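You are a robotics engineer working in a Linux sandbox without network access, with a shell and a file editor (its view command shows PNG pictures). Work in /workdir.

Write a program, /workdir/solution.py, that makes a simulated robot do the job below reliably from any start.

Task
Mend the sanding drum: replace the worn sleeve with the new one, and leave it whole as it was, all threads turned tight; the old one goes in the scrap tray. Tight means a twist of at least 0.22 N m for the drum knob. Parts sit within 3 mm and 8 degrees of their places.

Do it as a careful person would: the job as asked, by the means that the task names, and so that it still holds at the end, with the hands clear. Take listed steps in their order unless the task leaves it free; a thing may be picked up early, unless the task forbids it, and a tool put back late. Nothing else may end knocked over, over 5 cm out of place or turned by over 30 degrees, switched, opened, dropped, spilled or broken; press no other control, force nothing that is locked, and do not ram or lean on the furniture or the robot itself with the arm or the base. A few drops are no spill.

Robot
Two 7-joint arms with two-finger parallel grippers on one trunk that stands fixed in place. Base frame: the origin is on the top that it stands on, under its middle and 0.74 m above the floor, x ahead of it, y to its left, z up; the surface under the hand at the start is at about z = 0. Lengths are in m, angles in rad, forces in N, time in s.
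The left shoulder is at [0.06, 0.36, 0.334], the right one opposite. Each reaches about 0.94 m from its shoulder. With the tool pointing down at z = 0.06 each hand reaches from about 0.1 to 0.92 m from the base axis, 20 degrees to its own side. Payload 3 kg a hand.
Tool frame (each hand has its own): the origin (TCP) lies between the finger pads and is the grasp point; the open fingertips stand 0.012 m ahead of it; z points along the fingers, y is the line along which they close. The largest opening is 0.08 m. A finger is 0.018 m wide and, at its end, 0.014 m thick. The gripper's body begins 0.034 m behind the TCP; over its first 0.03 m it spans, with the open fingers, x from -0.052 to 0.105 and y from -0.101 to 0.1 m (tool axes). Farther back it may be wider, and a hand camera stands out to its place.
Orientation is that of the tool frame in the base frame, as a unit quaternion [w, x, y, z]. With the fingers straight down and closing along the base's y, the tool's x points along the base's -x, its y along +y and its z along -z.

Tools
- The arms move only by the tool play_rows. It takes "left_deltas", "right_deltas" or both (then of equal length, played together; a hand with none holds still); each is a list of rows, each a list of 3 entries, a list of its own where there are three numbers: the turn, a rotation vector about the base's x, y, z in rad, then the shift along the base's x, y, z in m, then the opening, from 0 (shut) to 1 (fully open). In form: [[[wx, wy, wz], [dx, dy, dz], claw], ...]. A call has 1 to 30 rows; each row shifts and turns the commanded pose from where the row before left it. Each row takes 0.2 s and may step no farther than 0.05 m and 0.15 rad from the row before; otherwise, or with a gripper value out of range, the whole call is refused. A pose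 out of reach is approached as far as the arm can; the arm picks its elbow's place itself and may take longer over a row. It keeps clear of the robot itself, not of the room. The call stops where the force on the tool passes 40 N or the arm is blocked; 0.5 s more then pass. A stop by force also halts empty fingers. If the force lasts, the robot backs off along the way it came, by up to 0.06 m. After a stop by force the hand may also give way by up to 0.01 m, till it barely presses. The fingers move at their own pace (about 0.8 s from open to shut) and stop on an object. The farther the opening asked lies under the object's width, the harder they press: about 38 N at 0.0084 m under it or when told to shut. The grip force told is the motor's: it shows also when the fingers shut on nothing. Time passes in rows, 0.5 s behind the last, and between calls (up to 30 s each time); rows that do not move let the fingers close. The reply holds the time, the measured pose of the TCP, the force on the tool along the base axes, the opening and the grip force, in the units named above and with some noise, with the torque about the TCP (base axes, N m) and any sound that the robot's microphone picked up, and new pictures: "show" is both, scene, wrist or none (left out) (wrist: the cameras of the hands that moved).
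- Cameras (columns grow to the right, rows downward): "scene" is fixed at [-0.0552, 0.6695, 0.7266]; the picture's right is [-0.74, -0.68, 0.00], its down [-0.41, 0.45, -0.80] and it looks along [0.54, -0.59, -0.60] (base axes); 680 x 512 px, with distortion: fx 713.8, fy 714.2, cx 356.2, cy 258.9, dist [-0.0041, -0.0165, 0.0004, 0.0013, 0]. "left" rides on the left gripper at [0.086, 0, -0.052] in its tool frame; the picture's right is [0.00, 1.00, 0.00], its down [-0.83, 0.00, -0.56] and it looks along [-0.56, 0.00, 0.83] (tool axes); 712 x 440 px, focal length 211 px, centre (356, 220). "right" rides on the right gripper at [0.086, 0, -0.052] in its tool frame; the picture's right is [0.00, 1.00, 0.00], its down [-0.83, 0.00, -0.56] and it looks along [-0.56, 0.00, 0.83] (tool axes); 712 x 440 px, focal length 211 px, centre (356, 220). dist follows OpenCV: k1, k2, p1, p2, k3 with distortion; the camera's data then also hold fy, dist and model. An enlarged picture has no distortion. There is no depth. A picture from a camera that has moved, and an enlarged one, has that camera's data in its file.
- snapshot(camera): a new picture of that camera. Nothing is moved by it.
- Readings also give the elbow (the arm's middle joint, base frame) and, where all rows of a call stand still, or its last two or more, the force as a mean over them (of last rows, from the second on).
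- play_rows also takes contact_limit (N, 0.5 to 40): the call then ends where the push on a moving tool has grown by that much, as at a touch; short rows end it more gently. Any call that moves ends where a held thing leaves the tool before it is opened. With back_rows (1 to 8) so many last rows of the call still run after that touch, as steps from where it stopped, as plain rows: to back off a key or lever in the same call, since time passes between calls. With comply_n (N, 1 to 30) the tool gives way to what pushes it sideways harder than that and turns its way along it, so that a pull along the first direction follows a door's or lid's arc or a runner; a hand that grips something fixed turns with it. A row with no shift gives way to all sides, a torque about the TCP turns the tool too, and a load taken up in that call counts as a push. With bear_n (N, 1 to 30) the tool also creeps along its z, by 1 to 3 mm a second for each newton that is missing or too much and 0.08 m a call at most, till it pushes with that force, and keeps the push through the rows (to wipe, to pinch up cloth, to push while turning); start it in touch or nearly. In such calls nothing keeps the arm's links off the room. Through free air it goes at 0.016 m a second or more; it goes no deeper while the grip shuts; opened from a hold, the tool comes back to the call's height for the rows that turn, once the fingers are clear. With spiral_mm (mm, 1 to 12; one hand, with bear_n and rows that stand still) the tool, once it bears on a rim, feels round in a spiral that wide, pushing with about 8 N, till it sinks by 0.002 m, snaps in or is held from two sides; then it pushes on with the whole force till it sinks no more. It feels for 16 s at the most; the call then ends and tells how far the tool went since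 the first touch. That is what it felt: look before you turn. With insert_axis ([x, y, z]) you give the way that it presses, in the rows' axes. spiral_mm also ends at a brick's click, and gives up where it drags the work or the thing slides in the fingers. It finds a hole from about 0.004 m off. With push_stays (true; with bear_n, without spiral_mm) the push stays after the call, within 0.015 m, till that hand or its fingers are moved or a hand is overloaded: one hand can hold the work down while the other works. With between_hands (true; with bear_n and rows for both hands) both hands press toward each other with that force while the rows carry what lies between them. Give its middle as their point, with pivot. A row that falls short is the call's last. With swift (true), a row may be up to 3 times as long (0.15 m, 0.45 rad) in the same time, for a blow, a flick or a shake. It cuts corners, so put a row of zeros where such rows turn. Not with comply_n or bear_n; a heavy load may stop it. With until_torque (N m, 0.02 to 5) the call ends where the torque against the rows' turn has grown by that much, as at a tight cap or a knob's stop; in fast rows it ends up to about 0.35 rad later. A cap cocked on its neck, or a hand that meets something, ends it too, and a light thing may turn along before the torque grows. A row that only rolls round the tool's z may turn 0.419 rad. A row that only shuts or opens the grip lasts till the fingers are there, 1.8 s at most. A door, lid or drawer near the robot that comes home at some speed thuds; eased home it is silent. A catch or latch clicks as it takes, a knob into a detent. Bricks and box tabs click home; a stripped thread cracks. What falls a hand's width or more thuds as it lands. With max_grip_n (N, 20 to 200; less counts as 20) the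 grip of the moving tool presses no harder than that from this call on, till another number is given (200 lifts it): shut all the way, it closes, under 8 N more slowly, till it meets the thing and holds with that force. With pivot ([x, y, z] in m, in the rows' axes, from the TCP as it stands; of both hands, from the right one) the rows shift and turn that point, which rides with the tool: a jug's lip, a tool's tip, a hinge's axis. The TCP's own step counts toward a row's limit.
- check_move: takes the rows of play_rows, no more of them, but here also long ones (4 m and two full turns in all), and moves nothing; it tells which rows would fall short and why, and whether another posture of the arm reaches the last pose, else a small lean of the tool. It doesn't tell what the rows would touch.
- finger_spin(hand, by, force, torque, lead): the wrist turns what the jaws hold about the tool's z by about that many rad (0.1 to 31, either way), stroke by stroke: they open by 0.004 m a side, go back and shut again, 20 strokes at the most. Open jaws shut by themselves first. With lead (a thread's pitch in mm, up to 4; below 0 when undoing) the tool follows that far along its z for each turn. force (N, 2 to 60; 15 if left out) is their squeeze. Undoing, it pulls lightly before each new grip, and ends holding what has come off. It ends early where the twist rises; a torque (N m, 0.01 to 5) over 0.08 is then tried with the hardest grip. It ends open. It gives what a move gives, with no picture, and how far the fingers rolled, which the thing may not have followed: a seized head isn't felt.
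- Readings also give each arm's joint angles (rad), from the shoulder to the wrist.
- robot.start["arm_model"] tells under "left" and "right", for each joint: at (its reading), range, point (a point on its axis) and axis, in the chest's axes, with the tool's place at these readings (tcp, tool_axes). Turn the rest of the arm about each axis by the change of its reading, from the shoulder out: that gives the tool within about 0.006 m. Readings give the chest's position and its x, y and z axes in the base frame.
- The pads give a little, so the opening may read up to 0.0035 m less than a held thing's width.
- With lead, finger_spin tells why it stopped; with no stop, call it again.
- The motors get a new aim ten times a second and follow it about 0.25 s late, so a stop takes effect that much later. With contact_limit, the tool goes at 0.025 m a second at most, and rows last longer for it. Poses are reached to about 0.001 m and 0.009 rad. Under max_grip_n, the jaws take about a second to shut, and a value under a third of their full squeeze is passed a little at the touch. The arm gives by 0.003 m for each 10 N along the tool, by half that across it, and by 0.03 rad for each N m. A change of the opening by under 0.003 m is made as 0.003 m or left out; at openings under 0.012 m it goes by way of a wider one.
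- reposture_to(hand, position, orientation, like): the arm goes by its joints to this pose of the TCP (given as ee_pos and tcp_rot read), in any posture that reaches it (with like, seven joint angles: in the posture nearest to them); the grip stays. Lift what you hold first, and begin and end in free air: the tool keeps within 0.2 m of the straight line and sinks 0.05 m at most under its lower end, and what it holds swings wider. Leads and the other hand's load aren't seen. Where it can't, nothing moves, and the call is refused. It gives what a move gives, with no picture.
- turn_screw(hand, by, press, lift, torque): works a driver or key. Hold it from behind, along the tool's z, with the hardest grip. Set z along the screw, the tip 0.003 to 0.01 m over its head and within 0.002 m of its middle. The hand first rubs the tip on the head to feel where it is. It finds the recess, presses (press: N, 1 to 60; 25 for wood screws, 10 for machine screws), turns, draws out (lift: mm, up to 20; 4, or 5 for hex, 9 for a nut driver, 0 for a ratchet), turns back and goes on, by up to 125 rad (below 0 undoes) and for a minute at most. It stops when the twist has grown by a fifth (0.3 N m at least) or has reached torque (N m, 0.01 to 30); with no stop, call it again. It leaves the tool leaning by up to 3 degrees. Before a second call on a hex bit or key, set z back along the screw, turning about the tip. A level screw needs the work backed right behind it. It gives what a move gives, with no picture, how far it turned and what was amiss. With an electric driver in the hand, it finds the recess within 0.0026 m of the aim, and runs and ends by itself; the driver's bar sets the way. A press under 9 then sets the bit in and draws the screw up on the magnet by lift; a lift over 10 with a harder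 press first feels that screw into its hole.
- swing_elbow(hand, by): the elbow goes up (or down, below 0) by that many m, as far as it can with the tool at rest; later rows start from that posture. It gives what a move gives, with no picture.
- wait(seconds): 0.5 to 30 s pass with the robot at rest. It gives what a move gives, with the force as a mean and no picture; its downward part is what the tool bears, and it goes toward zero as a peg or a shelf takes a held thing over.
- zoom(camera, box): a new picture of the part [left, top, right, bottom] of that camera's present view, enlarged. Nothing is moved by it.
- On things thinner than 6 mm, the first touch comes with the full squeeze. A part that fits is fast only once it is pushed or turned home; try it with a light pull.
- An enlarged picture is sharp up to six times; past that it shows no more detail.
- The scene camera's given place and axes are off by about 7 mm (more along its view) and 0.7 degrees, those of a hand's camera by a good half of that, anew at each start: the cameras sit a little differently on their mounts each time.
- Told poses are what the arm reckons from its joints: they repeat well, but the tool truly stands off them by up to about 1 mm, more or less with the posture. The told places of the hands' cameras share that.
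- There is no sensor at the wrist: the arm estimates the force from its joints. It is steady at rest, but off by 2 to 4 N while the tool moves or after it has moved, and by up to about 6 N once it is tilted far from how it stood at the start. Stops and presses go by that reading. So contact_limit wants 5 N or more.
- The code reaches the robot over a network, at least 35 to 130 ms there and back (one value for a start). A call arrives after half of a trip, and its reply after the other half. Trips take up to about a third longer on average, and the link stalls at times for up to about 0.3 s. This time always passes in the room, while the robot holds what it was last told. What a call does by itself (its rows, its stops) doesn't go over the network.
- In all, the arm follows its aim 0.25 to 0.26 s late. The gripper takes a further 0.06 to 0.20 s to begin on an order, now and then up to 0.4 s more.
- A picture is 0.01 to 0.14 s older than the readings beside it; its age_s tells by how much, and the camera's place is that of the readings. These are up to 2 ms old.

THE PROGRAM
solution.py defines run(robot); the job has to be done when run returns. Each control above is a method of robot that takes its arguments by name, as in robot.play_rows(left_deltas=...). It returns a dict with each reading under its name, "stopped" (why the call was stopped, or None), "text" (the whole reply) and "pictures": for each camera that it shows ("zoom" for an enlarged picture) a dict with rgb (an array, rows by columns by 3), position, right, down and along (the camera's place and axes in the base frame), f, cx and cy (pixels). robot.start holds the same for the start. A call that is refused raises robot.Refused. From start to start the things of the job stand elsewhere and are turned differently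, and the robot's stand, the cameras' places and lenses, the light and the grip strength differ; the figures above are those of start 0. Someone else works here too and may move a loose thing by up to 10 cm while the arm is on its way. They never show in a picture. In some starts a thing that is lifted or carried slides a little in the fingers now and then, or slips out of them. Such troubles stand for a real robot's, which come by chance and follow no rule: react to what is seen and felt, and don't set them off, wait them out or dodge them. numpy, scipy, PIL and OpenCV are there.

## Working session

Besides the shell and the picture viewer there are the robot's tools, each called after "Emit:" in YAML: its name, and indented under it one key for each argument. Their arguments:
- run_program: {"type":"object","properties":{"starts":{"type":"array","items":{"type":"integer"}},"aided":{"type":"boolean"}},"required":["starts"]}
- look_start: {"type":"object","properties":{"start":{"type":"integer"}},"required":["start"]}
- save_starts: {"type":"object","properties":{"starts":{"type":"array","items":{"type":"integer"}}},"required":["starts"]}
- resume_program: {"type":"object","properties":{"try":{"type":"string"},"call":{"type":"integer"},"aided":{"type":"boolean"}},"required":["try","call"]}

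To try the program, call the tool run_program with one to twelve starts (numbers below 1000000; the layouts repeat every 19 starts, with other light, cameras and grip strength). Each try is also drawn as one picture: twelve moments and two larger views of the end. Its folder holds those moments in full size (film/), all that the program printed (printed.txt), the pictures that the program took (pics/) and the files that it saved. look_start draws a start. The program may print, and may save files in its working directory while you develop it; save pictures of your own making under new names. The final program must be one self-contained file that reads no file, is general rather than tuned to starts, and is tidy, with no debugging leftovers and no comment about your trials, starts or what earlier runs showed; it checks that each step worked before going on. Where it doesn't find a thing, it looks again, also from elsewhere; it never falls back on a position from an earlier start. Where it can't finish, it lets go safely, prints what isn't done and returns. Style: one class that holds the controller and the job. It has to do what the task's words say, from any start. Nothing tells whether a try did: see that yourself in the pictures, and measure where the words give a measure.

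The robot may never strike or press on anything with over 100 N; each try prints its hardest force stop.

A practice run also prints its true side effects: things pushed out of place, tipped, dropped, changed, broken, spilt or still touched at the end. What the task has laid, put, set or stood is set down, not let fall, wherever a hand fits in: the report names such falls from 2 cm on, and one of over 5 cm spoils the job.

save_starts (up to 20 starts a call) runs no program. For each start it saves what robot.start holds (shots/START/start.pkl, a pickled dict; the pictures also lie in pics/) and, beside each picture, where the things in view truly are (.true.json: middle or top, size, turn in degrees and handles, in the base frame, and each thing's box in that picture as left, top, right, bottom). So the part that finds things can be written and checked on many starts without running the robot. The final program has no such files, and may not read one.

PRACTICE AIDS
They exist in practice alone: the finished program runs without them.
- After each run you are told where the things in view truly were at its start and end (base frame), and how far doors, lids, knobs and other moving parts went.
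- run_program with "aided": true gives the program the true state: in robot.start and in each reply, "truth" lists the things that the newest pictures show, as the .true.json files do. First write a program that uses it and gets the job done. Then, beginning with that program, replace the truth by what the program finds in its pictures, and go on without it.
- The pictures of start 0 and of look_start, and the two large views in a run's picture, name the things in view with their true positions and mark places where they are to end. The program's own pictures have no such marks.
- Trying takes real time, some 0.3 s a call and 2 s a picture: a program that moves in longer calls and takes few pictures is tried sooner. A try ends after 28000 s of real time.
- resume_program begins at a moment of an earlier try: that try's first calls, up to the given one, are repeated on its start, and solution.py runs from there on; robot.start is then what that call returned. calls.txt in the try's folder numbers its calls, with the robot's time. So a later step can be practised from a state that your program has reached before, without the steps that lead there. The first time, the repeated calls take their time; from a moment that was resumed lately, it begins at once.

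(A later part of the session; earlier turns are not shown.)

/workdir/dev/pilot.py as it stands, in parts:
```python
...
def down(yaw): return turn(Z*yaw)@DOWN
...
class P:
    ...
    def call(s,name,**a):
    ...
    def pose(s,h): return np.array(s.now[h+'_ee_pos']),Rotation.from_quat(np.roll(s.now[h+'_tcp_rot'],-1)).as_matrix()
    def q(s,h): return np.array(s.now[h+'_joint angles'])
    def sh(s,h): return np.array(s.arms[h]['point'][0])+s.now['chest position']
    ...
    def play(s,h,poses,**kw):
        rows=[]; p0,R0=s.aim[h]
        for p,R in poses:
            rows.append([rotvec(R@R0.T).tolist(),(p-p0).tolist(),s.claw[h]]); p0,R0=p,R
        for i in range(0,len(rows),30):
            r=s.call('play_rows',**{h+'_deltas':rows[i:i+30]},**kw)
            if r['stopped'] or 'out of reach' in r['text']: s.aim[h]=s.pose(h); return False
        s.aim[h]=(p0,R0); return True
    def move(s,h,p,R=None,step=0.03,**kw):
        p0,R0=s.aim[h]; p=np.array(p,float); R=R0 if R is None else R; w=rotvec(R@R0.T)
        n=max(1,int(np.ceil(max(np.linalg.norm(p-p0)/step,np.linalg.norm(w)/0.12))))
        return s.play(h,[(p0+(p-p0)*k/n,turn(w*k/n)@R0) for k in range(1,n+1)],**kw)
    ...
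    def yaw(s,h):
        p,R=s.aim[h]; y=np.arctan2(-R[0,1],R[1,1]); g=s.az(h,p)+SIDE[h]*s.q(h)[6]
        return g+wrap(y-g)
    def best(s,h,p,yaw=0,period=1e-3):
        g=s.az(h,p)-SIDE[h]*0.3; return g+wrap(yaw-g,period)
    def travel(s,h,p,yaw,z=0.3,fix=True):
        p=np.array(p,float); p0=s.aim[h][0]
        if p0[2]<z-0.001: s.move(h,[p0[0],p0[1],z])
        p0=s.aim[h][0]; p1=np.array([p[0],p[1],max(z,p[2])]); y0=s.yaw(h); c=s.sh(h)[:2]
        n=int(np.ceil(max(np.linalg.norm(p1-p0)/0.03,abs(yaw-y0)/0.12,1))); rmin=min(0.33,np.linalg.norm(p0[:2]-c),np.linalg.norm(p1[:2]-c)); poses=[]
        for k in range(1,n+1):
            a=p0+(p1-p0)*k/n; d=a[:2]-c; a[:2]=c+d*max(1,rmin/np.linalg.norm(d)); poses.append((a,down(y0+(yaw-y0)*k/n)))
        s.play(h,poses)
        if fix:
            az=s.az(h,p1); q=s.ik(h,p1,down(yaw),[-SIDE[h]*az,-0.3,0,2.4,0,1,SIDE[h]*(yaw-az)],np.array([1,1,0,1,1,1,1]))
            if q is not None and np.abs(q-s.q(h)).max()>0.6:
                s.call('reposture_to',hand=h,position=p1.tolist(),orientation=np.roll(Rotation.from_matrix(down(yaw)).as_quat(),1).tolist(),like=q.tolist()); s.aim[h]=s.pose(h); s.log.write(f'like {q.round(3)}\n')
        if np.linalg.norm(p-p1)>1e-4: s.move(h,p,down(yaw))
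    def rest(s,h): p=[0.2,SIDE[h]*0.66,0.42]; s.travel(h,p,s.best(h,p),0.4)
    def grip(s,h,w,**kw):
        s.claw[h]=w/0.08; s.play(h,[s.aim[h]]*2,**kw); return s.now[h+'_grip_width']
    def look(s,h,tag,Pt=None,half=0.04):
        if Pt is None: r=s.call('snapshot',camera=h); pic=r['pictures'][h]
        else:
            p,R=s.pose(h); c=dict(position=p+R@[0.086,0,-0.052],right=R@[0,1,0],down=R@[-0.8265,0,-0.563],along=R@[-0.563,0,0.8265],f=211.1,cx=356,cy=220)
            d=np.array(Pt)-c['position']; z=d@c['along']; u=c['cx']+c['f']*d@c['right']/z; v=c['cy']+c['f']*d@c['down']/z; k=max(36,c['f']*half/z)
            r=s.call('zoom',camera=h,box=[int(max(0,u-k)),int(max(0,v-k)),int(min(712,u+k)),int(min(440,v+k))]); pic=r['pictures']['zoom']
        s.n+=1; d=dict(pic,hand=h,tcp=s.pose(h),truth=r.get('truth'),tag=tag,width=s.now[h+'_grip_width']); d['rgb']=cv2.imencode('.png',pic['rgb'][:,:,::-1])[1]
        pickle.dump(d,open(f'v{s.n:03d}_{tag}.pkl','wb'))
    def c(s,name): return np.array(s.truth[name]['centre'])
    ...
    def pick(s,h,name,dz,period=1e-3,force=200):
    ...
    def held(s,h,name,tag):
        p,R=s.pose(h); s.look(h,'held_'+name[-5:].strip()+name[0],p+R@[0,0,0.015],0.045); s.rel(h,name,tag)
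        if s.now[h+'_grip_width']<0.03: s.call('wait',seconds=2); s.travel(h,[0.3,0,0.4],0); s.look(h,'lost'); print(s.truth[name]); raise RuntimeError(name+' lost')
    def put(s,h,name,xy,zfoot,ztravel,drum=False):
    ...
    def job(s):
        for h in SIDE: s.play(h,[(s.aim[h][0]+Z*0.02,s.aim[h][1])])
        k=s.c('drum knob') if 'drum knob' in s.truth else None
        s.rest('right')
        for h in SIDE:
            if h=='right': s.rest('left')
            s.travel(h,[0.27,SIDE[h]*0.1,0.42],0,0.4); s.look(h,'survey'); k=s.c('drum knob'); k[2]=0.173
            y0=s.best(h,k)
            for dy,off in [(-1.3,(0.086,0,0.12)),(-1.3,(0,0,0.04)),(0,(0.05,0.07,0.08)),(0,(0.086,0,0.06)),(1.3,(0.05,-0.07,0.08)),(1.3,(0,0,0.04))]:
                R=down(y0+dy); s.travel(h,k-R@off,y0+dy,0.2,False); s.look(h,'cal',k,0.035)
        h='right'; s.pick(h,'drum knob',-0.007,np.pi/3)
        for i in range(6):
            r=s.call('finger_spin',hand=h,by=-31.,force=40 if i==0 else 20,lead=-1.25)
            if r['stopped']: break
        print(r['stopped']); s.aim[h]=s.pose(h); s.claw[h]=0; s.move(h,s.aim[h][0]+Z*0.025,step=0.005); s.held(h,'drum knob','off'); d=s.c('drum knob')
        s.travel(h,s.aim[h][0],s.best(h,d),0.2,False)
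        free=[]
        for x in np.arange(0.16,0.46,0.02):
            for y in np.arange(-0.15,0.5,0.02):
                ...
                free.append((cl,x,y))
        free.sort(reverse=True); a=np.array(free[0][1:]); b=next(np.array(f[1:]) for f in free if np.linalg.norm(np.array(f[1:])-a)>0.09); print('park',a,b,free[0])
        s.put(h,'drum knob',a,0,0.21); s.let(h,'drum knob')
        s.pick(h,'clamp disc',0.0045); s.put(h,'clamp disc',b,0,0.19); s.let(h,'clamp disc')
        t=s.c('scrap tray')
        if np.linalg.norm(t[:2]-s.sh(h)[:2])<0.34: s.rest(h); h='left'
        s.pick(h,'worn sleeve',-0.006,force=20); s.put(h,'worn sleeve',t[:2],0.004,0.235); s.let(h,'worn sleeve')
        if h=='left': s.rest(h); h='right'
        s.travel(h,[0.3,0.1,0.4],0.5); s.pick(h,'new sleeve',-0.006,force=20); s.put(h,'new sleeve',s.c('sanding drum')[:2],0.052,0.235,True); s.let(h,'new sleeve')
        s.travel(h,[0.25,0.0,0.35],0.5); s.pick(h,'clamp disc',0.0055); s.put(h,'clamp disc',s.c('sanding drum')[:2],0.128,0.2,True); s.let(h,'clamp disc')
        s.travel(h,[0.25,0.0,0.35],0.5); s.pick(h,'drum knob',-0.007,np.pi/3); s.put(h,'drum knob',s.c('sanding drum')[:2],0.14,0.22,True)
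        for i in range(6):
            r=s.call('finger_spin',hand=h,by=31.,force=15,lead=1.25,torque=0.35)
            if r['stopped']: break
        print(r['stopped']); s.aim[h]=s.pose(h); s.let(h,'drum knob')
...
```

View /workdir/dev/t.png

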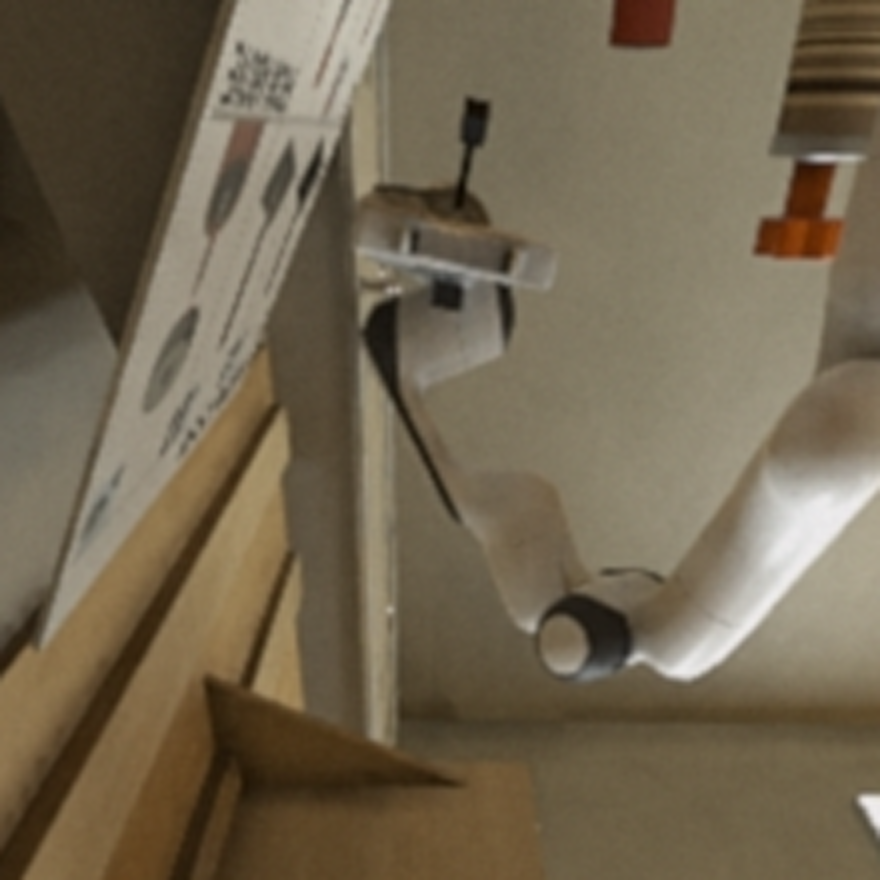

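View /workdir/dev/m_scene_0.png

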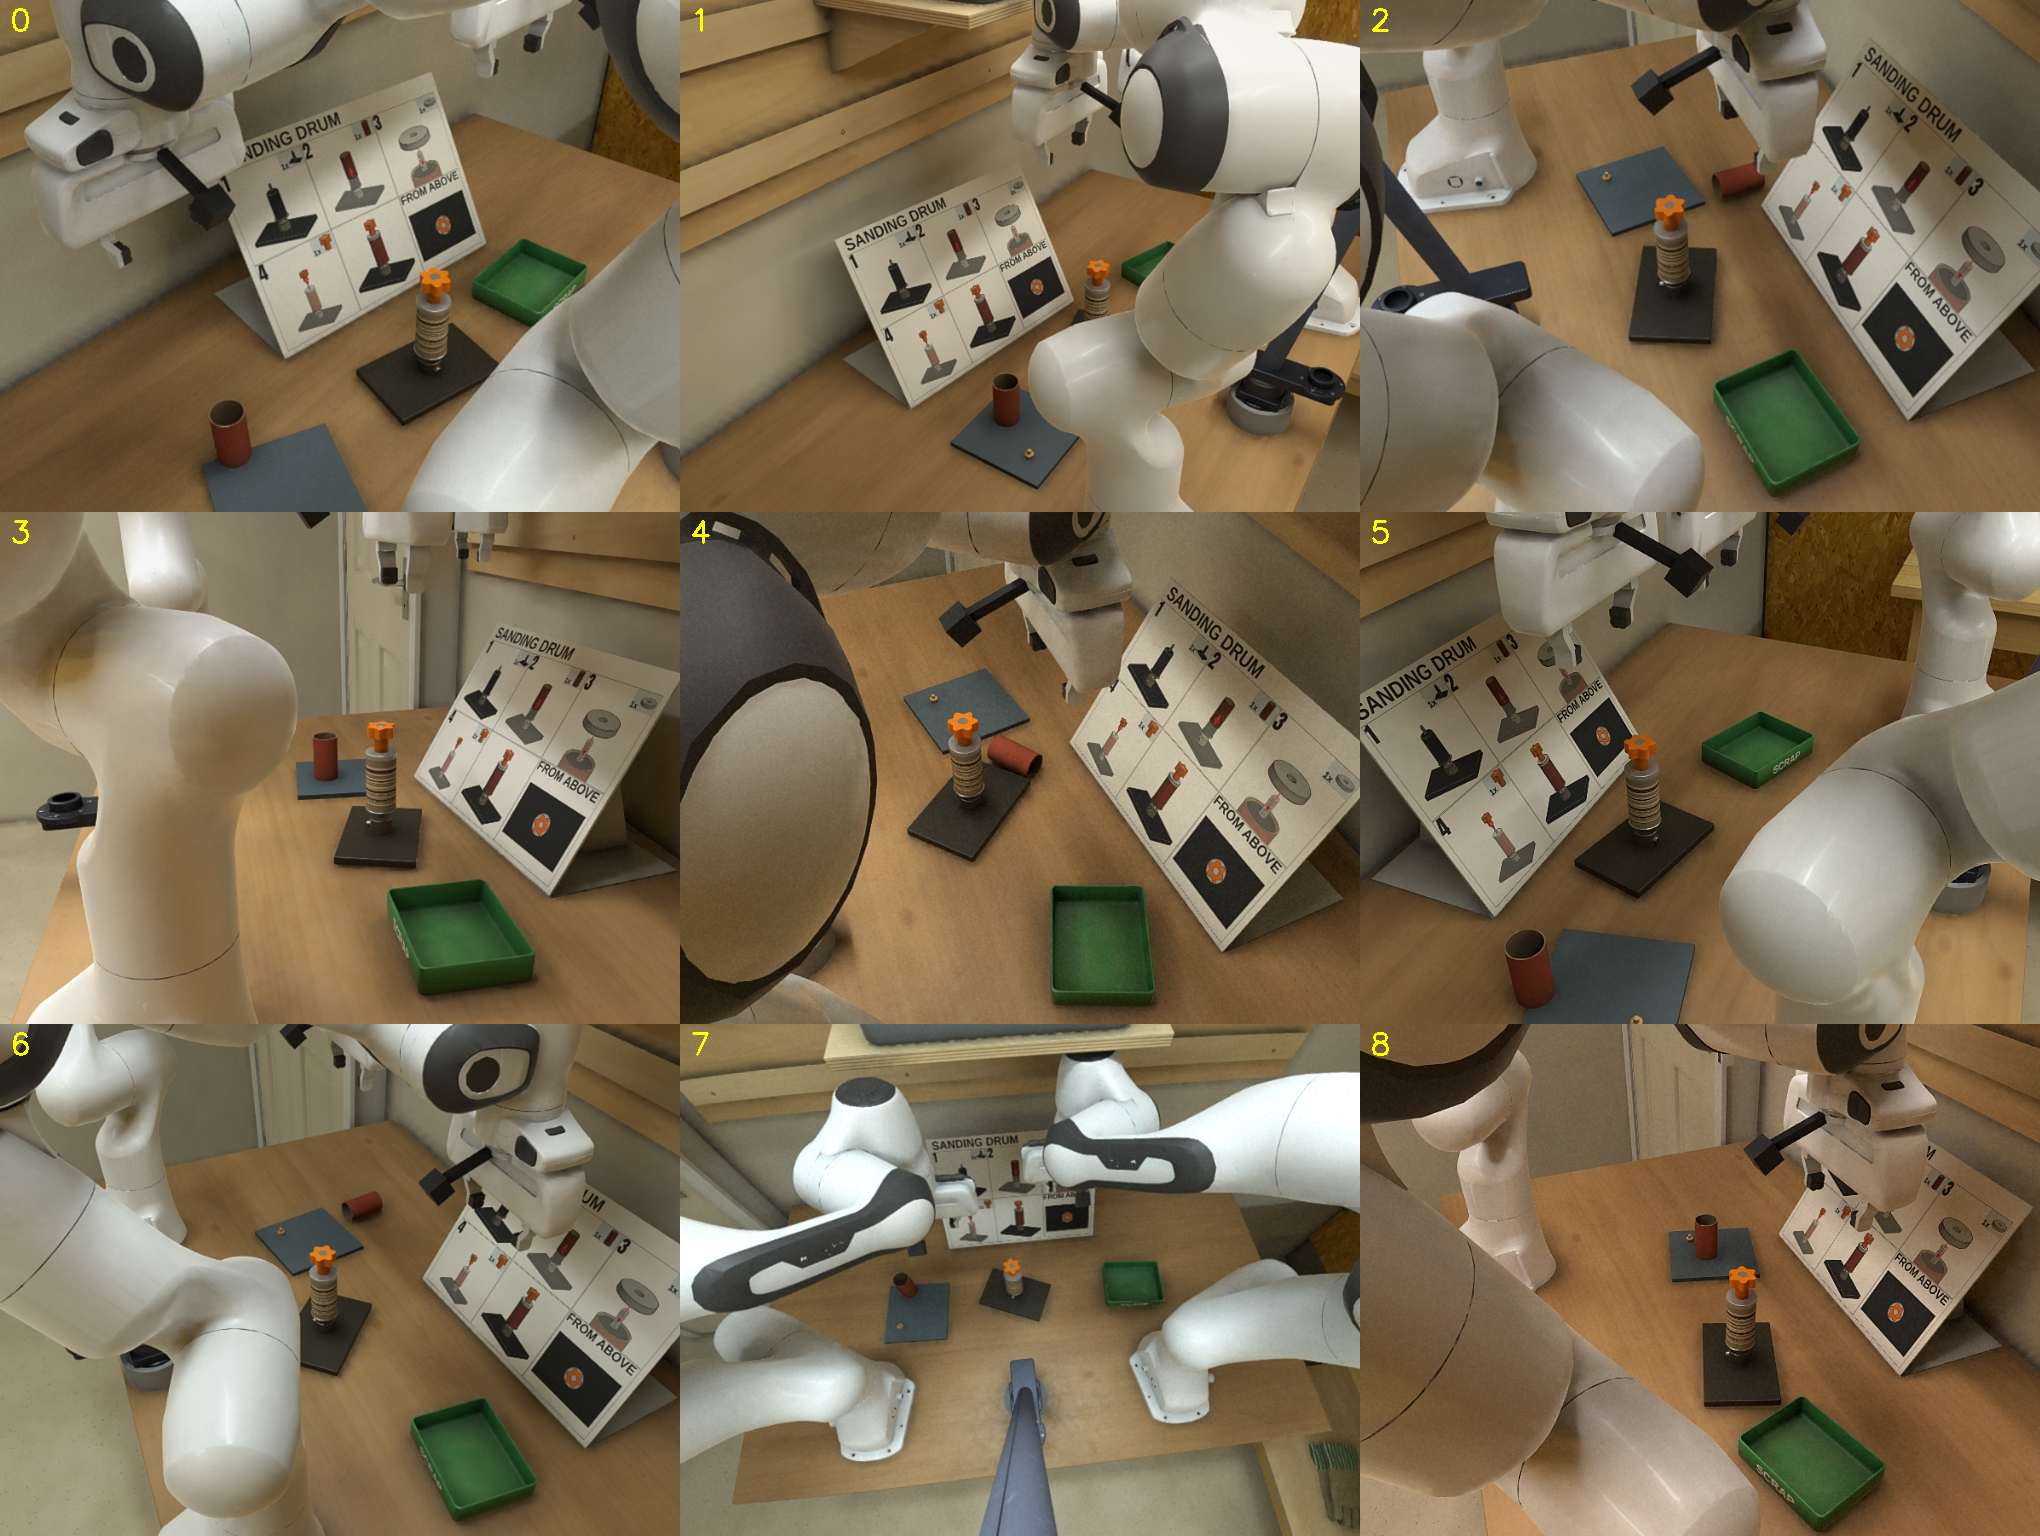

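```bash
cd /workdir && python3 - <<'E'
s=open('dev/pilot.py').read()
a=s.index('    def travel('); b=s.index('    def grip(')
s=s[:a]+'''    def travel(s,h,p,yaw,z=0.25,fix=True):
        p=np.array(p,float); p0=s.aim[h][0]; z=min(z,0.27)
        if abs(p0[2]-z)>0.001 and (p0[2]<z or p0[2]>0.28): s.move(h,[p0[0],p0[1],z])
        p0=s.aim[h][0]; p1=np.array([p[0],p[1],max(z,p[2])]); y0=s.yaw(h); c=s.sh(h)[:2]
        rmin=min(0.33,np.linalg.norm(p0[:2]-c),np.linalg.norm(p1[:2]-c))
        t=np.linspace(0,1,200)[:,None]; A=p0+(p1-p0)*t; d=A[:,:2]-c; A[:,:2]=c+d*np.maximum(1,rmin/np.linalg.norm(d,axis=1))[:,None]
        L=np.r_[0,np.cumsum(np.linalg.norm(np.diff(A,axis=0),axis=1))]+t[:,0]*1e-6
        n=int(np.ceil(max(L[-1]/0.03,abs(yaw-y0)/0.12,1)))
        poses=[(np.array([np.interp(L[-1]*k/n,L,A[:,j]) for j in range(3)]),down(y0+(yaw-y0)*k/n)) for k in range(1,n+1)]
        if not s.play(h,poses): print('TRAVEL STOP',s.now['t'],s.now['stopped'],p)
        if abs(s.q(h)[2])>0.25:
            s.call('swing_elbow',hand=h,by=0.3); s.aim[h]=s.pose(h)
        s.move(h,p,down(yaw))
    def rest(s,h): p=[0.25,SIDE[h]*0.64,0.26]; s.travel(h,p,s.best(h,p),0.26)
'''+s[b:]
s=s.replace("box=[int(max(0,u-k)),int(max(0,v-k)),int(min(712,u+k)),int(min(440,v+k))]","box=[int(np.clip(u-k,0,680)),int(np.clip(v-k,0,400)),int(np.clip(u+k,32,712)),int(np.clip(v+k,40,440))]")
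a=s.index("        for h in SIDE: s.play(h,[(s.aim"); b=s.index("        h='right'; s.pick(h,'drum knob'")
s=s[:a]+'''        for h in SIDE: s.rest(h)
        for h in SIDE:
            if h=='right': s.rest('left')
            for y in (SIDE[h]*0.04,-SIDE[h]*0.22):
                s.travel(h,[0.26,y,0.27],0,0.27); s.look(h,'survey')
            k=s.c('drum knob'); k[2]=0.173
            y0=s.best(h,k)
            for dy,off in [(-1.3,(0.086,0,0.09)),(-1.3,(0,0,0.04)),(0,(0.05,0.07,0.08)),(0,(0.086,0,0.05)),(1.3,(0.05,-0.07,0.08)),(1.3,(0,0,0.04))]:
                R=down(y0+dy); s.travel(h,k-R@off,y0+dy,0.2,False); s.look(h,'cal',k,0.035)
'''+s[b:]
s=s.replace("s.travel(h,[0.3,0.1,0.4],0.5)","s.travel(h,[0.27,0.2,0.27],0.5)").replace("s.travel(h,[0.25,0.0,0.35],0.5)","s.travel(h,[0.25,0.0,0.27],0.5)").replace("s.travel(h,[0.3,0,0.4],0)","s.travel(h,[0.27,0,0.27],0)")
open('dev/pilot.py','w').write(s)
E
cp dev/pilot.py solution.py; grep -n "0\.4" solution.py | cut -c1-150
```

```text
39:            d=J.T@np.linalg.solve(J@J.T+1e-4*np.eye(6),e); q=np.clip(q+d*min(1,0.4/np.abs(d).max()),lo+0.03,hi-0.03)
140:        for x in np.arange(0.16,0.46,0.02):
```

Emit:
run_program:
  starts: [1,3]
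  aided: true

```text
start 1: the program ran to its end; ended at 482 s after 253 calls; force stops 1, the hardest at 40 N; side effects: none; picture: runs/014_start1/film.png
truly, at the start (base frame, m): sanding drum middle [0.311, -0.015, 0.075], turned -76.0 degrees; new sleeve middle [0.333, 0.236, 0.047], turned 69.0 degrees; clamp disc middle [0.311, -0.015, 0.132], turned -76.0 degrees; drum knob middle [0.311, -0.015, 0.154], turned -76.0 degrees; worn sleeve middle [0.311, -0.015, 0.09], turned -76.0 degrees; scrap tray top [0.299, -0.303, 0.004], turned 73.0 degrees; leaflet middle [0.541, 0.077, 0.133], turned -99.0 degrees; scrap tray middle [0.299, -0.303, 0.018], turned -107.0 degrees
truly, at the end (base frame, m): sanding drum middle [0.312, -0.015, 0.075], turned -76.0 degrees; new sleeve middle [0.312, -0.015, 0.09], turned 58.0 degrees; clamp disc middle [0.201, 0.132, 0.004], turned -55.0 degrees; drum knob middle [0.273, 0.497, 0.019], turned -119.0 degrees; worn sleeve middle [0.298, -0.303, 0.042], turned -94.0 degrees; scrap tray top [0.3, -0.303, 0.004], turned 73.0 degrees; leaflet middle [0.541, 0.077, 0.133], turned -99.0 degrees; spares board middle [0.297, 0.246, 0.012], turned -90.0 degrees; scrap tray middle [0.3, -0.303, 0.018], turned -107.0 degrees
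her arm; short by 0.005 m and 0.0 rad)', 'hardest press of base, trunk or arm so far: 39 N', 'stops so far: 5']
408.6 ['right hand out of reach, approached as far as the arm can: row 1', 'hardest press of base, trunk or arm so far: 39 N', 'stops so far: 5']
413.9 ['right hand out of reach, approached as far as the arm can: row 1', 'hardest press of base, trunk or arm so far: 39 N', 'stops so far: 5']
  424.9 shut new sleeve rel [-0.5 -0.2 32.5] tilt 0 w 0.0413 at [0.334, 0.236, 0.047]
  427.8 lifted new sleeve rel [-0.4 -0.8 32. ] tilt 0 w 0.0413 at [0.334, 0.236, 0.203]
430.8 ['right hand out of reach, approached as far as the arm can: row 1', 'hardest press of base, trunk or arm so far: 39 N', 'stops so far: 5']
433.9 ['right hand out of reach, approached as far as the arm can: row 1', 'hardest press of base, trunk or arm so far: 39 N', 'stops so far: 5']
  435.5 over new sleeve rel [-0.2 -0.2 31.3] tilt 0 w 0.0413 at [0.312, -0.015, 0.197]
  447.3 down new sleeve rel [-0.4 -0.3 32. ] tilt 0 w 0.0419 at [0.312, -0.015, 0.09]
  left {'name': 'new sleeve', 'centre': [0.312, -0.015, 0.09], 'size': [0.043, 0.043, 0.076], 'yaw': 58.0, 'tilt': 0, 'foot_top_z': [0.052, 0.128]}
454.2 ['right hand out of reach, approached as far as the arm can: row 1', 'hardest press of base, trunk or arm so far: 39 N', 'stops so far: 5']
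458.9 ['right hand out of reach, approached as far as the arm can: row 10 (row 10: the arm would meet the other arm; short by 0.021 m and 0.105 rad)', 'hardest press of base, trunk or arm so far: 39 N', 'stops so far: 5']
TRAVEL STOP 458.9 None [0.19925668 0.21698233 0.12      ]
459.7 ['right hand out of reach, approached as far as the arm can: row 1', 'hardest press of base, trunk or arm so far: 39 N', 'stops so far: 5']
460.5 ['right hand out of reach, approached as far as the arm can: row 1 (row 1: the arm would meet the other arm; short by 0.026 m and 0.017 rad)', 'hardest press of base, trunk or arm so far: 39 N', 'stops so far: 5']
  469.1 shut clamp disc rel [-1.9  0.1  9.6] tilt 0 w 0.0605 at [0.201, 0.132, 0.004]
  472.4 lifted clamp disc rel [-1.100e+00 -1.000e-01  1.951e+02] tilt 0 w 0.0 at [0.201, 0.132, 0.004]
481.1 ['right hand out of reach, approached as far as the arm can: row 1', 'hardest press of base, trunk or arm so far: 39 N', 'stops so far: 6, the hardest at 40 N']
{'name': 'clamp disc', 'centre': [0.201, 0.132, 0.004], 'size': [0.044, 0.044, 0.008], 'yaw': -55.0, 'tilt': 0, 'foot_top_z': [0.0, 0.008]}
FAIL clamp disc lost

start 3: the program ran to its end; ended at 723 s after 309 calls; force stops 0; side effects: none; picture: runs/014_start3/film.png
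truly, at the start (base frame, m): sanding drum middle [0.33, 0.022, 0.075], turned -111.0 degrees; new sleeve middle [0.293, 0.261, 0.047], turned -169.0 degrees; clamp disc middle [0.33, 0.022, 0.132], turned -111.0 degrees; drum knob middle [0.33, 0.022, 0.154], turned -111.0 degrees; worn sleeve middle [0.33, 0.022, 0.09], turned -111.0 degrees; scrap tray top [0.343, -0.244, 0.004], turned 88.0 degrees; scrap tray middle [0.343, -0.244, 0.018], turned -92.0 degrees; leaflet middle [0.563, 0.036, 0.133], turned -84.0 degrees
truly, at the end (base frame, m): sanding drum middle [0.33, 0.02, 0.075], turned -111.0 degrees; new sleeve middle [0.33, 0.02, 0.09], turned 176.0 degrees; clamp disc middle [0.33, 0.021, 0.132], turned -111.0 degrees; drum knob middle [0.33, 0.02, 0.154], turned 179.0 degrees; worn sleeve middle [0.344, -0.244, 0.042], turned -125.0 degrees; scrap tray top [0.343, -0.245, 0.004], turned 88.0 degrees; leaflet middle [0.563, 0.036, 0.133], turned -84.0 degrees; spares board middle [0.321, 0.263, 0.012], turned -97.0 degrees; scrap tray middle [0.343, -0.245, 0.018], turned -92.0 degrees
w 0.0429 at [0.18, 0.131, 0.191]
495.8 ['right hand out of reach, approached as far as the arm can: row 1']
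498.9 ['right hand out of reach, approached as far as the arm can: row 1']
  500.5 over clamp disc rel [-0.8  0.2  8.2] tilt 0 w 0.0429 at [0.33, 0.022, 0.162]
  503.9 down clamp disc rel [-0.2 -0.3  8.6] tilt 0 w 0.0429 at [0.33, 0.022, 0.132]
  left {'name': 'clamp disc', 'centre': [0.33, 0.022, 0.132], 'size': [0.044, 0.044, 0.008], 'yaw': -111.0, 'tilt': 0, 'foot_top_z': [0.128, 0.136]}
510.5 ['right hand out of reach, approached as far as the arm can: row 1']
516.2 ['right hand out of reach, approached as far as the arm can: row 14 (row 14: the arm is stretched; short by 0.007 m and 0.017 rad)']
TRAVEL STOP 516.2 None [0.32350089 0.48788214 0.127     ]
517.3 ['right hand out of reach, approached as far as the arm can: row 1']
518.2 ['right hand out of reach, approached as far as the arm can: row 1 (row 1: the arm is stretched; short by 0.024 m and 0.035 rad)']
520.4 ['right hand out of reach, approached as far as the arm can: row 4 (row 4: the arm would meet the other arm; short by 0.023 m and 0.035 rad)']
524.9 ['right hand out of reach, approached as far as the arm can: row 15 (row 15: the arm is stretched; short by 0.01 m and 0.0 rad)']
525.6 ['right hand out of reach, approached as far as the arm can: row 1 (row 1: the arm is stretched; short by 0.007 m and 0.0 rad)']
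526.4 ['right hand out of reach, approached as far as the arm can: row 1 (row 1: the arm is stretched; short by 0.006 m and 0.0 rad)']
527.2 ['right hand out of reach, approached as far as the arm can: row 1 (row 1: the arm is stretched; short by 0.006 m and 0.0 rad)']
528.0 ['right hand out of reach, approached as far as the arm can: row 1 (row 1: the arm is stretched; short by 0.006 m and 0.0 rad)']
  530.0 shut drum knob rel [-3.3  0.4 15.6] tilt 0 w 0.0358 at [0.318, 0.402, 0.019]
  533.3 lifted drum knob rel [-3.3 -0.4 16.2] tilt 0 w 0.0358 at [0.318, 0.402, 0.204]
538.4 ['right hand out of reach, approached as far as the arm can: row 1']
541.4 ['right hand out of reach, approached as far as the arm can: row 1']
  543.0 over drum knob rel [-4.   0.1 16.1] tilt 1 w 0.0358 at [0.332, 0.025, 0.177]
  549.0 down drum knob rel [-3.5 -0.3 16. ] tilt 0 w 0.0358 at [0.33, 0.021, 0.162]
the twist at the wrist rose to the torque asked for
  left {'name': 'drum knob', 'centre': [0.33, 0.02, 0.154], 'size': [0.039, 0.037, 0.037], 'yaw': 179.0, 'tilt': 0, 'foot_top_z': [0.136, 0.173]}
```

```bash
cd /workdir && grep -v "row 1'" runs/014_start3/printed.txt | cut -c1-200 | head -40; echo; head -60 runs/014_start3/log.txt | cut -c1-260
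```

```text
  110.1 shut drum knob rel [ 1.9 -0.1 11.4] tilt 0 w 0.0362 at [0.33, 0.021, 0.154]
it has come off its thread and is still held
  308.1 off drum knob rel [0.5 0.5 9. ] tilt 1 w 0.0362 at [0.33, 0.021, 0.193]
park [0.32 0.49] [0.18 0.13] (np.float64(0.09082300459213999), np.float64(0.31999999999999995), np.float64(0.48999999999999966))
  316.4 lifted drum knob rel [ 0.4 -0.4  9.7] tilt 1 w 0.0362 at [0.33, 0.02, 0.201]
320.2 ['right hand out of reach, approached as far as the arm can: row 13 (row 13: the arm is stretched; short by 0.004 m and 0.0 rad)']
TRAVEL STOP 320.2 None [0.32 0.49 0.21]
322.1 ['right hand out of reach, approached as far as the arm can: row 1 (row 1: the arm is stretched; short by 0.022 m and 0.017 rad)']
323.1 ['right hand out of reach, approached as far as the arm can: row 1 (row 1: the arm is stretched; short by 0.025 m and 0.0 rad)']
  323.1 over drum knob rel [ 1.2 -0.6  9.1] tilt 1 w 0.0362 at [0.321, 0.398, 0.198]
324.1 ['right hand out of reach, approached as far as the arm can: row 1 (row 1: the arm is stretched; short by 0.023 m and 0.0 rad)']
324.9 ['right hand out of reach, approached as far as the arm can: row 1 (row 1: the arm is stretched; short by 0.024 m and 0.0 rad)']
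325.8 ['right hand out of reach, approached as far as the arm can: row 1 (row 1: the arm is stretched; short by 0.022 m and 0.0 rad)']
326.8 ['right hand out of reach, approached as far as the arm can: row 1 (row 1: the arm is stretched; short by 0.027 m and 0.017 rad)']
327.8 ['right hand out of reach, approached as far as the arm can: row 2 (row 2: the arm would meet the other arm; short by 0.003 m and 0.0 rad)']
  327.8 down drum knob rel [0.7 0.2 9.3] tilt 1 w 0.0362 at [0.318, 0.402, 0.18]
329.3 ['heard: thud']
330.3 ['right hand out of reach, approached as far as the arm can: row 2 (row 2: the arm is stretched; short by 0.024 m and 0.0 rad)']
  left {'name': 'drum knob', 'centre': [0.319, 0.402, 0.019], 'size': [0.039, 0.037, 0.037], 'yaw': -93.0, 'tilt': 0, 'foot_top_z': [0.0, 0.037]}
332.3 ['right hand out of reach, approached as far as the arm can: row 1 (row 1: the arm is stretched; short by 0.012 m and 0.0 rad)']
  345.2 shut clamp disc rel [-0.   0.5  8.3] tilt 0 w 0.0429 at [0.329, 0.022, 0.132]
  346.7 lifted clamp disc rel [ 0.5 -0.6  8.3] tilt 0 w 0.0429 at [0.33, 0.021, 0.184]
  351.4 over clamp disc rel [0.2 0.1 8. ] tilt 1 w 0.0429 at [0.18, 0.13, 0.017]
  356.5 down clamp disc rel [0.5 0.1 8.3] tilt 0 w 0.0429 at [0.18, 0.13, 0.004]
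  left {'name': 'clamp disc', 'centre': [0.18, 0.13, 0.004], 'size': [0.044, 0.044, 0.008], 'yaw': -89.0, 'tilt': 0, 'foot_top_z': [0.0, 0.008]}
  389.7 shut worn sleeve rel [-0.8 -0.6 32.4] tilt 0 w 0.0422 at [0.329, 0.021, 0.09]
  392.0 lifted worn sleeve rel [-0.3  0.4 32. ] tilt 0 w 0.0422 at [0.329, 0.022, 0.203]
  398.4 over worn sleeve rel [-1.  -0.7 32.2] tilt 0 w 0.0422 at [0.343, -0.244, 0.055]
  403.9 down worn sleeve rel [-1.  -0.2 32.1] tilt 0 w 0.0422 at [0.344, -0.245, 0.042]
  left {'name': 'worn sleeve', 'centre': [0.344, -0.244, 0.042], 'size': [0.043, 0.043, 0.076], 'yaw': -125.0, 'tilt': 0, 'foot_top_z': [0.004, 0.08]}
  443.7 shut new sleeve rel [ 0.4  0.2 32. ] tilt 0 w 0.0414 at [0.293, 0.261, 0.047]
  446.6 lifted new sleeve rel [-0.3 -0.1 32.5] tilt 0 w 0.0414 at [0.294, 0.261, 0.203]
  454.5 over new sleeve rel [ 0.1 -0.4 31.8] tilt 0 w 0.0414 at [0.33, 0.021, 0.196]
  466.4 down new sleeve rel [ 0.5  0.5 31.7] tilt 0 w 0.0418 at [0.33, 0.021, 0.09]
  left {'name': 'new sleeve', 'centre': [0.33, 0.021, 0.09], 'size': [0.043, 0.043, 0.076], 'yaw': 176.0, 'tilt': 0, 'foot_top_z': [0.052, 0.128]}
478.4 ['right hand out of reach, approached as far as the arm can: row 10 (row 10: the arm would meet the other arm; short by 0.02 m and 0.105 rad)']
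TRAVEL STOP 478.4 None [0.17485506 0.21584596 0.12      ]
480.1 ['right hand out of reach, approached as far as the arm can: row 1 (row 1: the arm would meet the other arm; short by 0.027 m and 0.017 rad)']
  489.7 shut clamp disc rel [-0.6  0.2  8.7] tilt 0 w 0.0429 at [0.18, 0.131, 0.004]
  493.1 lifted clamp disc rel [-0.9  0.3  8.3] tilt 0 w 0.0429 at [0.18, 0.131, 0.191]

1.4 play_rows left [0.5758, 0.3292, 0.2597] w0.08 F[-1.2, -2.0, 0.5] q[0.099, -0.002, -0.04, 2.269, 0.0, 0.876, 0.061] []
5.0 play_rows left [0.2493, 0.6399, 0.2596] w0.08 F[-0.7, -1.9, -0.6] q[-0.534, -0.627, -0.469, 2.812, -0.333, 0.929, -0.044] []
6.0 swing_elbow left [0.2502, 0.6394, 0.2597] w0.08 F[-1.7, -2.4, -1.0] q[-0.625, -0.602, -0.37, 2.815, -0.262, 0.911, -0.096] ['left hand out of reach, approached as far as the arm can: row 1']
6.8 play_rows left [0.2504, 0.6408, 0.2599] w0.08 F[-1.2, -0.8, -1.3] q[-0.621, -0.592, -0.372, 2.805, -0.26, 0.92, -0.096] []
8.2 play_rows right [0.3163, -0.114, 0.2592] w0.08 F[0.2, 0.2, 0.9] q[0.628, -0.506, 0.143, 2.772, 0.091, 0.874, 0.695] []
12.9 play_rows right [0.2497, -0.6401, 0.2602] w0.08 F[0.6, 0.8, 0.1] q[-0.347, -0.691, -0.656, 2.798, -0.487, 0.981, 0.08] []
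14.3 swing_elbow right [0.2498, -0.64, 0.2599] w0.08 F[0.1, 2.4, 0.2] q[-0.775, -0.578, -0.213, 2.819, -0.147, 0.895, -0.185] ['right hand out of reach, approached as far as the arm can: row 1']
15.1 play_rows right [0.2505, -0.6403, 0.2599] w0.08 F[0.6, 2.2, -0.5] q[-0.773, -0.576, -0.213, 2.817, -0.148, 0.894, -0.183] []
15.9 play_rows left [0.2499, 0.6407, 0.2704] w0.08 F[-0.6, -1.5, -0.6] q[-0.623, -0.614, -0.365, 2.791, -0.257, 0.955, -0.096] []
21.2 play_rows left [0.2596, 0.04, 0.2699] w0.08 F[-1.1, -0.6, -0.3] q[0.389, -0.536, 0.627, 2.679, 0.377, 0.951, 0.719] []
22.7 swing_elbow left [0.2601, 0.0403, 0.2701] w0.08 F[-0.4, -0.4, 1.2] q[0.866, -0.447, 0.147, 2.693, 0.082, 0.897, 0.949] ['left hand out of reach, approached as far as the arm can: row 1']
23.5 play_rows left [0.2601, 0.0403, 0.2702] w0.08 F[-0.5, -0.4, 1.1] q[0.866, -0.447, 0.148, 2.691, 0.084, 0.897, 0.949] []
26.0 play_rows left [0.2602, -0.2196, 0.2702] w0.08 F[-0.5, -0.4, -2.1] q[0.937, 0.271, 0.325, 1.892, -0.101, 1.002, 1.307] []
26.9 swing_elbow left [0.2602, -0.2196, 0.2701] w0.08 F[-0.3, -1.4, -1.3] q[0.937, 0.269, 0.325, 1.895, -0.099, 0.997, 1.307] ['left hand out of reach, approached as far as the arm can: row 1']
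27.7 play_rows left [0.26, -0.22, 0.27] w0.08 F[-0.4, -0.9, -2.3] q[0.937, 0.265, 0.325, 1.901, -0.101, 0.986, 1.304] []
32.7 play_rows left [0.2618, -0.0291, 0.2636] w0.08 F[-0.4, -1.5, -1.9] q[0.873, -0.239, 0.218, 2.517, 0.068, 0.864, -1.461] []
33.5 play_rows left [0.2621, -0.0289, 0.2636] w0.08 F[-0.5, -2.3, -1.5] q[0.871, -0.237, 0.22, 2.517, 0.068, 0.866, -1.457] []
35.0 play_rows left [0.3308, 0.0227, 0.2134] w0.08 F[-0.1, 0.1, -1.3] q[0.78, -0.154, 0.115, 2.585, 0.03, 0.717, -1.625] []
35.8 play_rows left [0.3306, 0.0225, 0.2136] w0.08 F[-0.1, 0.0, -1.1] q[0.78, -0.154, 0.117, 2.585, 0.028, 0.716, -1.621] []
38.7 play_rows left [0.283, -0.0505, 0.2534] w0.08 F[-0.1, -1.1, -1.6] q[0.74, -0.14, 0.33, 2.44, 0.065, 0.836, -0.169] []
39.6 swing_elbow left [0.283, -0.0504, 0.2533] w0.08 F[0.0, -1.1, -1.6] q[0.74, -0.14, 0.33, 2.442, 0.066, 0.836, -0.175] ['left hand out of reach, approached as far as the arm can: row 1']
40.3 play_rows left [0.2839, -0.0497, 0.2533] w0.08 F[-1.3, -1.0, -0.9] q[0.74, -0.143, 0.33, 2.447, 0.059, 0.827, -0.171] []
41.7 play_rows left [0.3622, -0.0577, 0.2234] w0.08 F[-0.4, -1.0, -0.8] q[0.668, 0.054, 0.276, 2.311, -0.023, 0.778, -0.239] []
42.5 swing_elbow left [0.3623, -0.0577, 0.2226] w0.08 F[-0.5, -1.0, 0.4] q[0.668, 0.052, 0.276, 2.313, -0.024, 0.775, -0.237] ['left hand out of reach, approached as far as the arm can: row 1']
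43.3 play_rows left [0.3612, -0.0586, 0.2239] w0.08 F[-0.1, -0.4, -0.4] q[0.668, 0.054, 0.278, 2.307, -0.016, 0.785, -0.241] []
46.4 play_rows left [0.3723, 0.0974, 0.2533] w0.08 F[0.0, -2.4, -0.1] q[0.485, -0.319, 0.216, 2.628, 0.099, 0.826, 0.728] []
47.2 play_rows left [0.3724, 0.0972, 0.2533] w0.08 F[-0.4, -2.1, -0.2] q[0.485, -0.318, 0.216, 2.627, 0.099, 0.827, 0.726] []
48.7 play_rows left [0.3291, 0.022, 0.2136] w0.08 F[-0.6, -1.3, -0.1] q[0.548, -0.169, 0.356, 2.592, 0.096, 0.709, 0.93] []
49.6 swing_elbow left [0.3292, 0.022, 0.2131] w0.08 F[-0.5, -2.2, 0.1] q[0.548, -0.168, 0.356, 2.594, 0.098, 0.705, 0.927] ['left hand out of reach, approached as far as the arm can: row 1']
50.4 play_rows left [0.3301, 0.0216, 0.2133] w0.08 F[-1.2, -2.3, 0.5] q[0.545, -0.166, 0.361, 2.592, 0.08, 0.702, 0.944] []
51.5 play_rows left [0.33, 0.0226, 0.2606] w0.08 F[-2.9, -1.6, -0.9] q[0.552, -0.267, 0.346, 2.548, 0.112, 0.843, 0.916] []
56.7 play_rows left [0.2502, 0.6405, 0.2598] w0.08 F[-1.6, -1.5, -0.6] q[-0.372, -0.681, -0.632, 2.801, -0.471, 0.967, 0.063] []
57.9 swing_elbow left [0.2507, 0.6401, 0.2598] w0.08 F[-0.5, -1.4, 0.1] q[-0.604, -0.607, -0.391, 2.815, -0.283, 0.909, -0.08] ['left hand out of reach, approached as far as the arm can: row 1']
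58.6 play_rows left [0.2507, 0.6403, 0.2599] w0.08 F[-1.0, -0.6, 0.5] q[-0.6, -0.602, -0.394, 2.81, -0.278, 0.918, -0.084] []
59.4 play_rows right [0.2503, -0.6404, 0.2701] w0.08 F[0.0, 0.5, 0.1] q[-0.773, -0.595, -0.209, 2.801, -0.147, 0.929, -0.182] []
64.8 play_rows right [0.2596, -0.0402, 0.2701] w0.08 F[1.6, 1.9, 0.1] q[0.229, -0.611, 0.782, 2.672, 0.503, 0.993, 0.623] []
66.2 swing_elbow right [0.2598, -0.0403, 0.2699] w0.08 F[0.9, 1.0, -1.0] q[0.688, -0.468, 0.328, 2.693, 0.187, 0.901, 0.869] ['right hand out of reach, approached as far as the arm can: row 1']
67.0 play_rows right [0.2598, -0.0403, 0.27] w0.08 F[0.9, 1.1, -1.1] q[0.688, -0.468, 0.33, 2.693, 0.187, 0.902, 0.869] []
69.5 play_rows right [0.2603, 0.2206, 0.2707] w0.08 F[1.7, 0.5, -0.1] q[0.759, 0.293, 0.518, 1.89, -0.169, 1.005, 1.346] []
70.4 swing_elbow right [0.2605, 0.2201, 0.2703] w0.08 F[1.1, 1.3, 0.3] q[0.757, 0.29, 0.518, 1.895, -0.169, 1.0, 1.344] ['right hand out of reach, approached as far as the arm can: row 1']
71.2 play_rows right [0.2604, 0.2201, 0.2703] w0.08 F[1.6, 1.3, 0.6] q[0.759, 0.29, 0.517, 1.895, -0.168, 1.0, 1.354] []
73.8 play_rows right [0.4157, 0.0179, 0.2623] w0.08 F[2.9, 0.3, -0.6] q[0.463, -0.002, 0.351, 2.262, 0.01, 0.881, 0.853] []
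74.6 swing_elbow right [0.4154, 0.0182, 0.2624] w0.08 F[2.9, 0.4, -0.6] q[0.464, 0.0, 0.351, 2.26, 0.007, 0.881, 0.857] ['right hand out of reach, approached as far as the arm can: row 1']
75.4 play_rows right [0.4164, 0.0181, 0.2633] w0.08 F[1.1, -0.7, -1.2] q[0.464, 0.002, 0.353, 2.255, -0.01, 0.89, 0.869] []
76.9 play_rows right [0.3296, 0.0224, 0.2135] w0.08 F[1.2, 1.0, 1.4] q[0.534, -0.061, 0.426, 2.475, 0.026, 0.726, 0.986] []
77.8 swing_elbow right [0.33, 0.0222, 0.2136] w0.08 F[1.3, 1.0, 1.6] q[0.534, -0.061, 0.426, 2.473, 0.028, 0.728, 0.984] ['right hand out of reach, approached as far as the arm can: row 1']
78.6 play_rows right [0.3302, 0.0222, 0.2125] w0.08 F[1.5, 1.4, 0.8] q[0.534, -0.059, 0.422, 2.478, 0.045, 0.719, 0.967] []
81.5 play_rows right [0.4122, 0.0473, 0.2518] w0.08 F[2.7, 0.7, 0.2] q[0.482, 0.077, 0.379, 2.199, -0.031, 0.876, -0.375] []
82.4 swing_elbow right [0.4121, 0.0473, 0.2521] w0.08 F[2.4, 1.2, -0.3] q[0.482, 0.075, 0.379, 2.201, -0.031, 0.876, -0.372] ['right hand out of reach, approached as far as the arm can: row 1']
83.2 play_rows right [0.4122, 0.048, 0.2527] w0.08 F[3.0, 1.4, 0.9] q[0.483, 0.073, 0.38, 2.201, -0.04, 0.873, -0.372] []
84.5 play_rows right [0.3567, 0.1043, 0.2232] w0.08 F[2.4, -0.1, 0.8] q[0.574, 0.162, 0.436, 2.182, -0.101, 0.817, -0.185] []
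85.3 swing_elbow right [0.3569, 0.104, 0.2232] w0.08 F[2.3, -0.2, 0.7] q[0.572, 0.161, 0.436, 2.183, -0.098, 0.815, -0.188] ['right hand out of reach, approached as far as the arm can: row 1']
86.1 play_rows right [0.3569, 0.104, 0.2231] w0.08 F[2.0, -0.8, 0.9] q[0.572, 0.162, 0.436, 2.183, -0.098, 0.815, -0.18] []
89.0 play_rows right [0.2497, -0.0089, 0.2527] w0.08 F[1.7, 0.3, 1.4] q[0.7, -0.363, 0.384, 2.651, 0.173, 0.836, -1.613] []
89.9 swing_elbow right [0.2499, -0.0088, 0.2526] w0.08 F[1.4, 0.8, 0.7] q[0.7, -0.361, 0.384, 2.649, 0.173, 0.84, -1.609] ['right hand out of reach, approached as far as the arm can: row 1']
90.7 play_rows right [0.25, -0.0082, 0.2526] w0.08 F[1.0, 0.8, 1.7] q[0.703, -0.361, 0.377, 2.651, 0.185, 0.833, -1.62] []
92.2 play_rows right [0.3304, 0.0226, 0.2122] w0.08 F[1.1, 1.3, 1.9] q[0.606, -0.058, 0.349, 2.477, 0.042, 0.719, -1.628] []
93.1 swing_elbow right [0.3309, 0.0224, 0.2124] w0.08 F[0.6, 1.8, 1.8] q[0.606, -0.058, 0.349, 2.478, 0.04, 0.716, -1.63] ['right hand out of reach, approached as far as the arm can: row 1']
93.9 play_rows right [0.329, 0.0217, 0.2135] w0.08 F[0.2, 1.6, 1.7] q[0.607, -0.063, 0.353, 2.478, 0.024, 0.724, -1.613] []
95.3 play_rows right [0.329, 0.0218, 0.2134] w0.0701 F[0.2, 1.6, 1.7] q[0.607, -0.063, 0.353, 2.478, 0.026, 0.724, -1.613] []
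```

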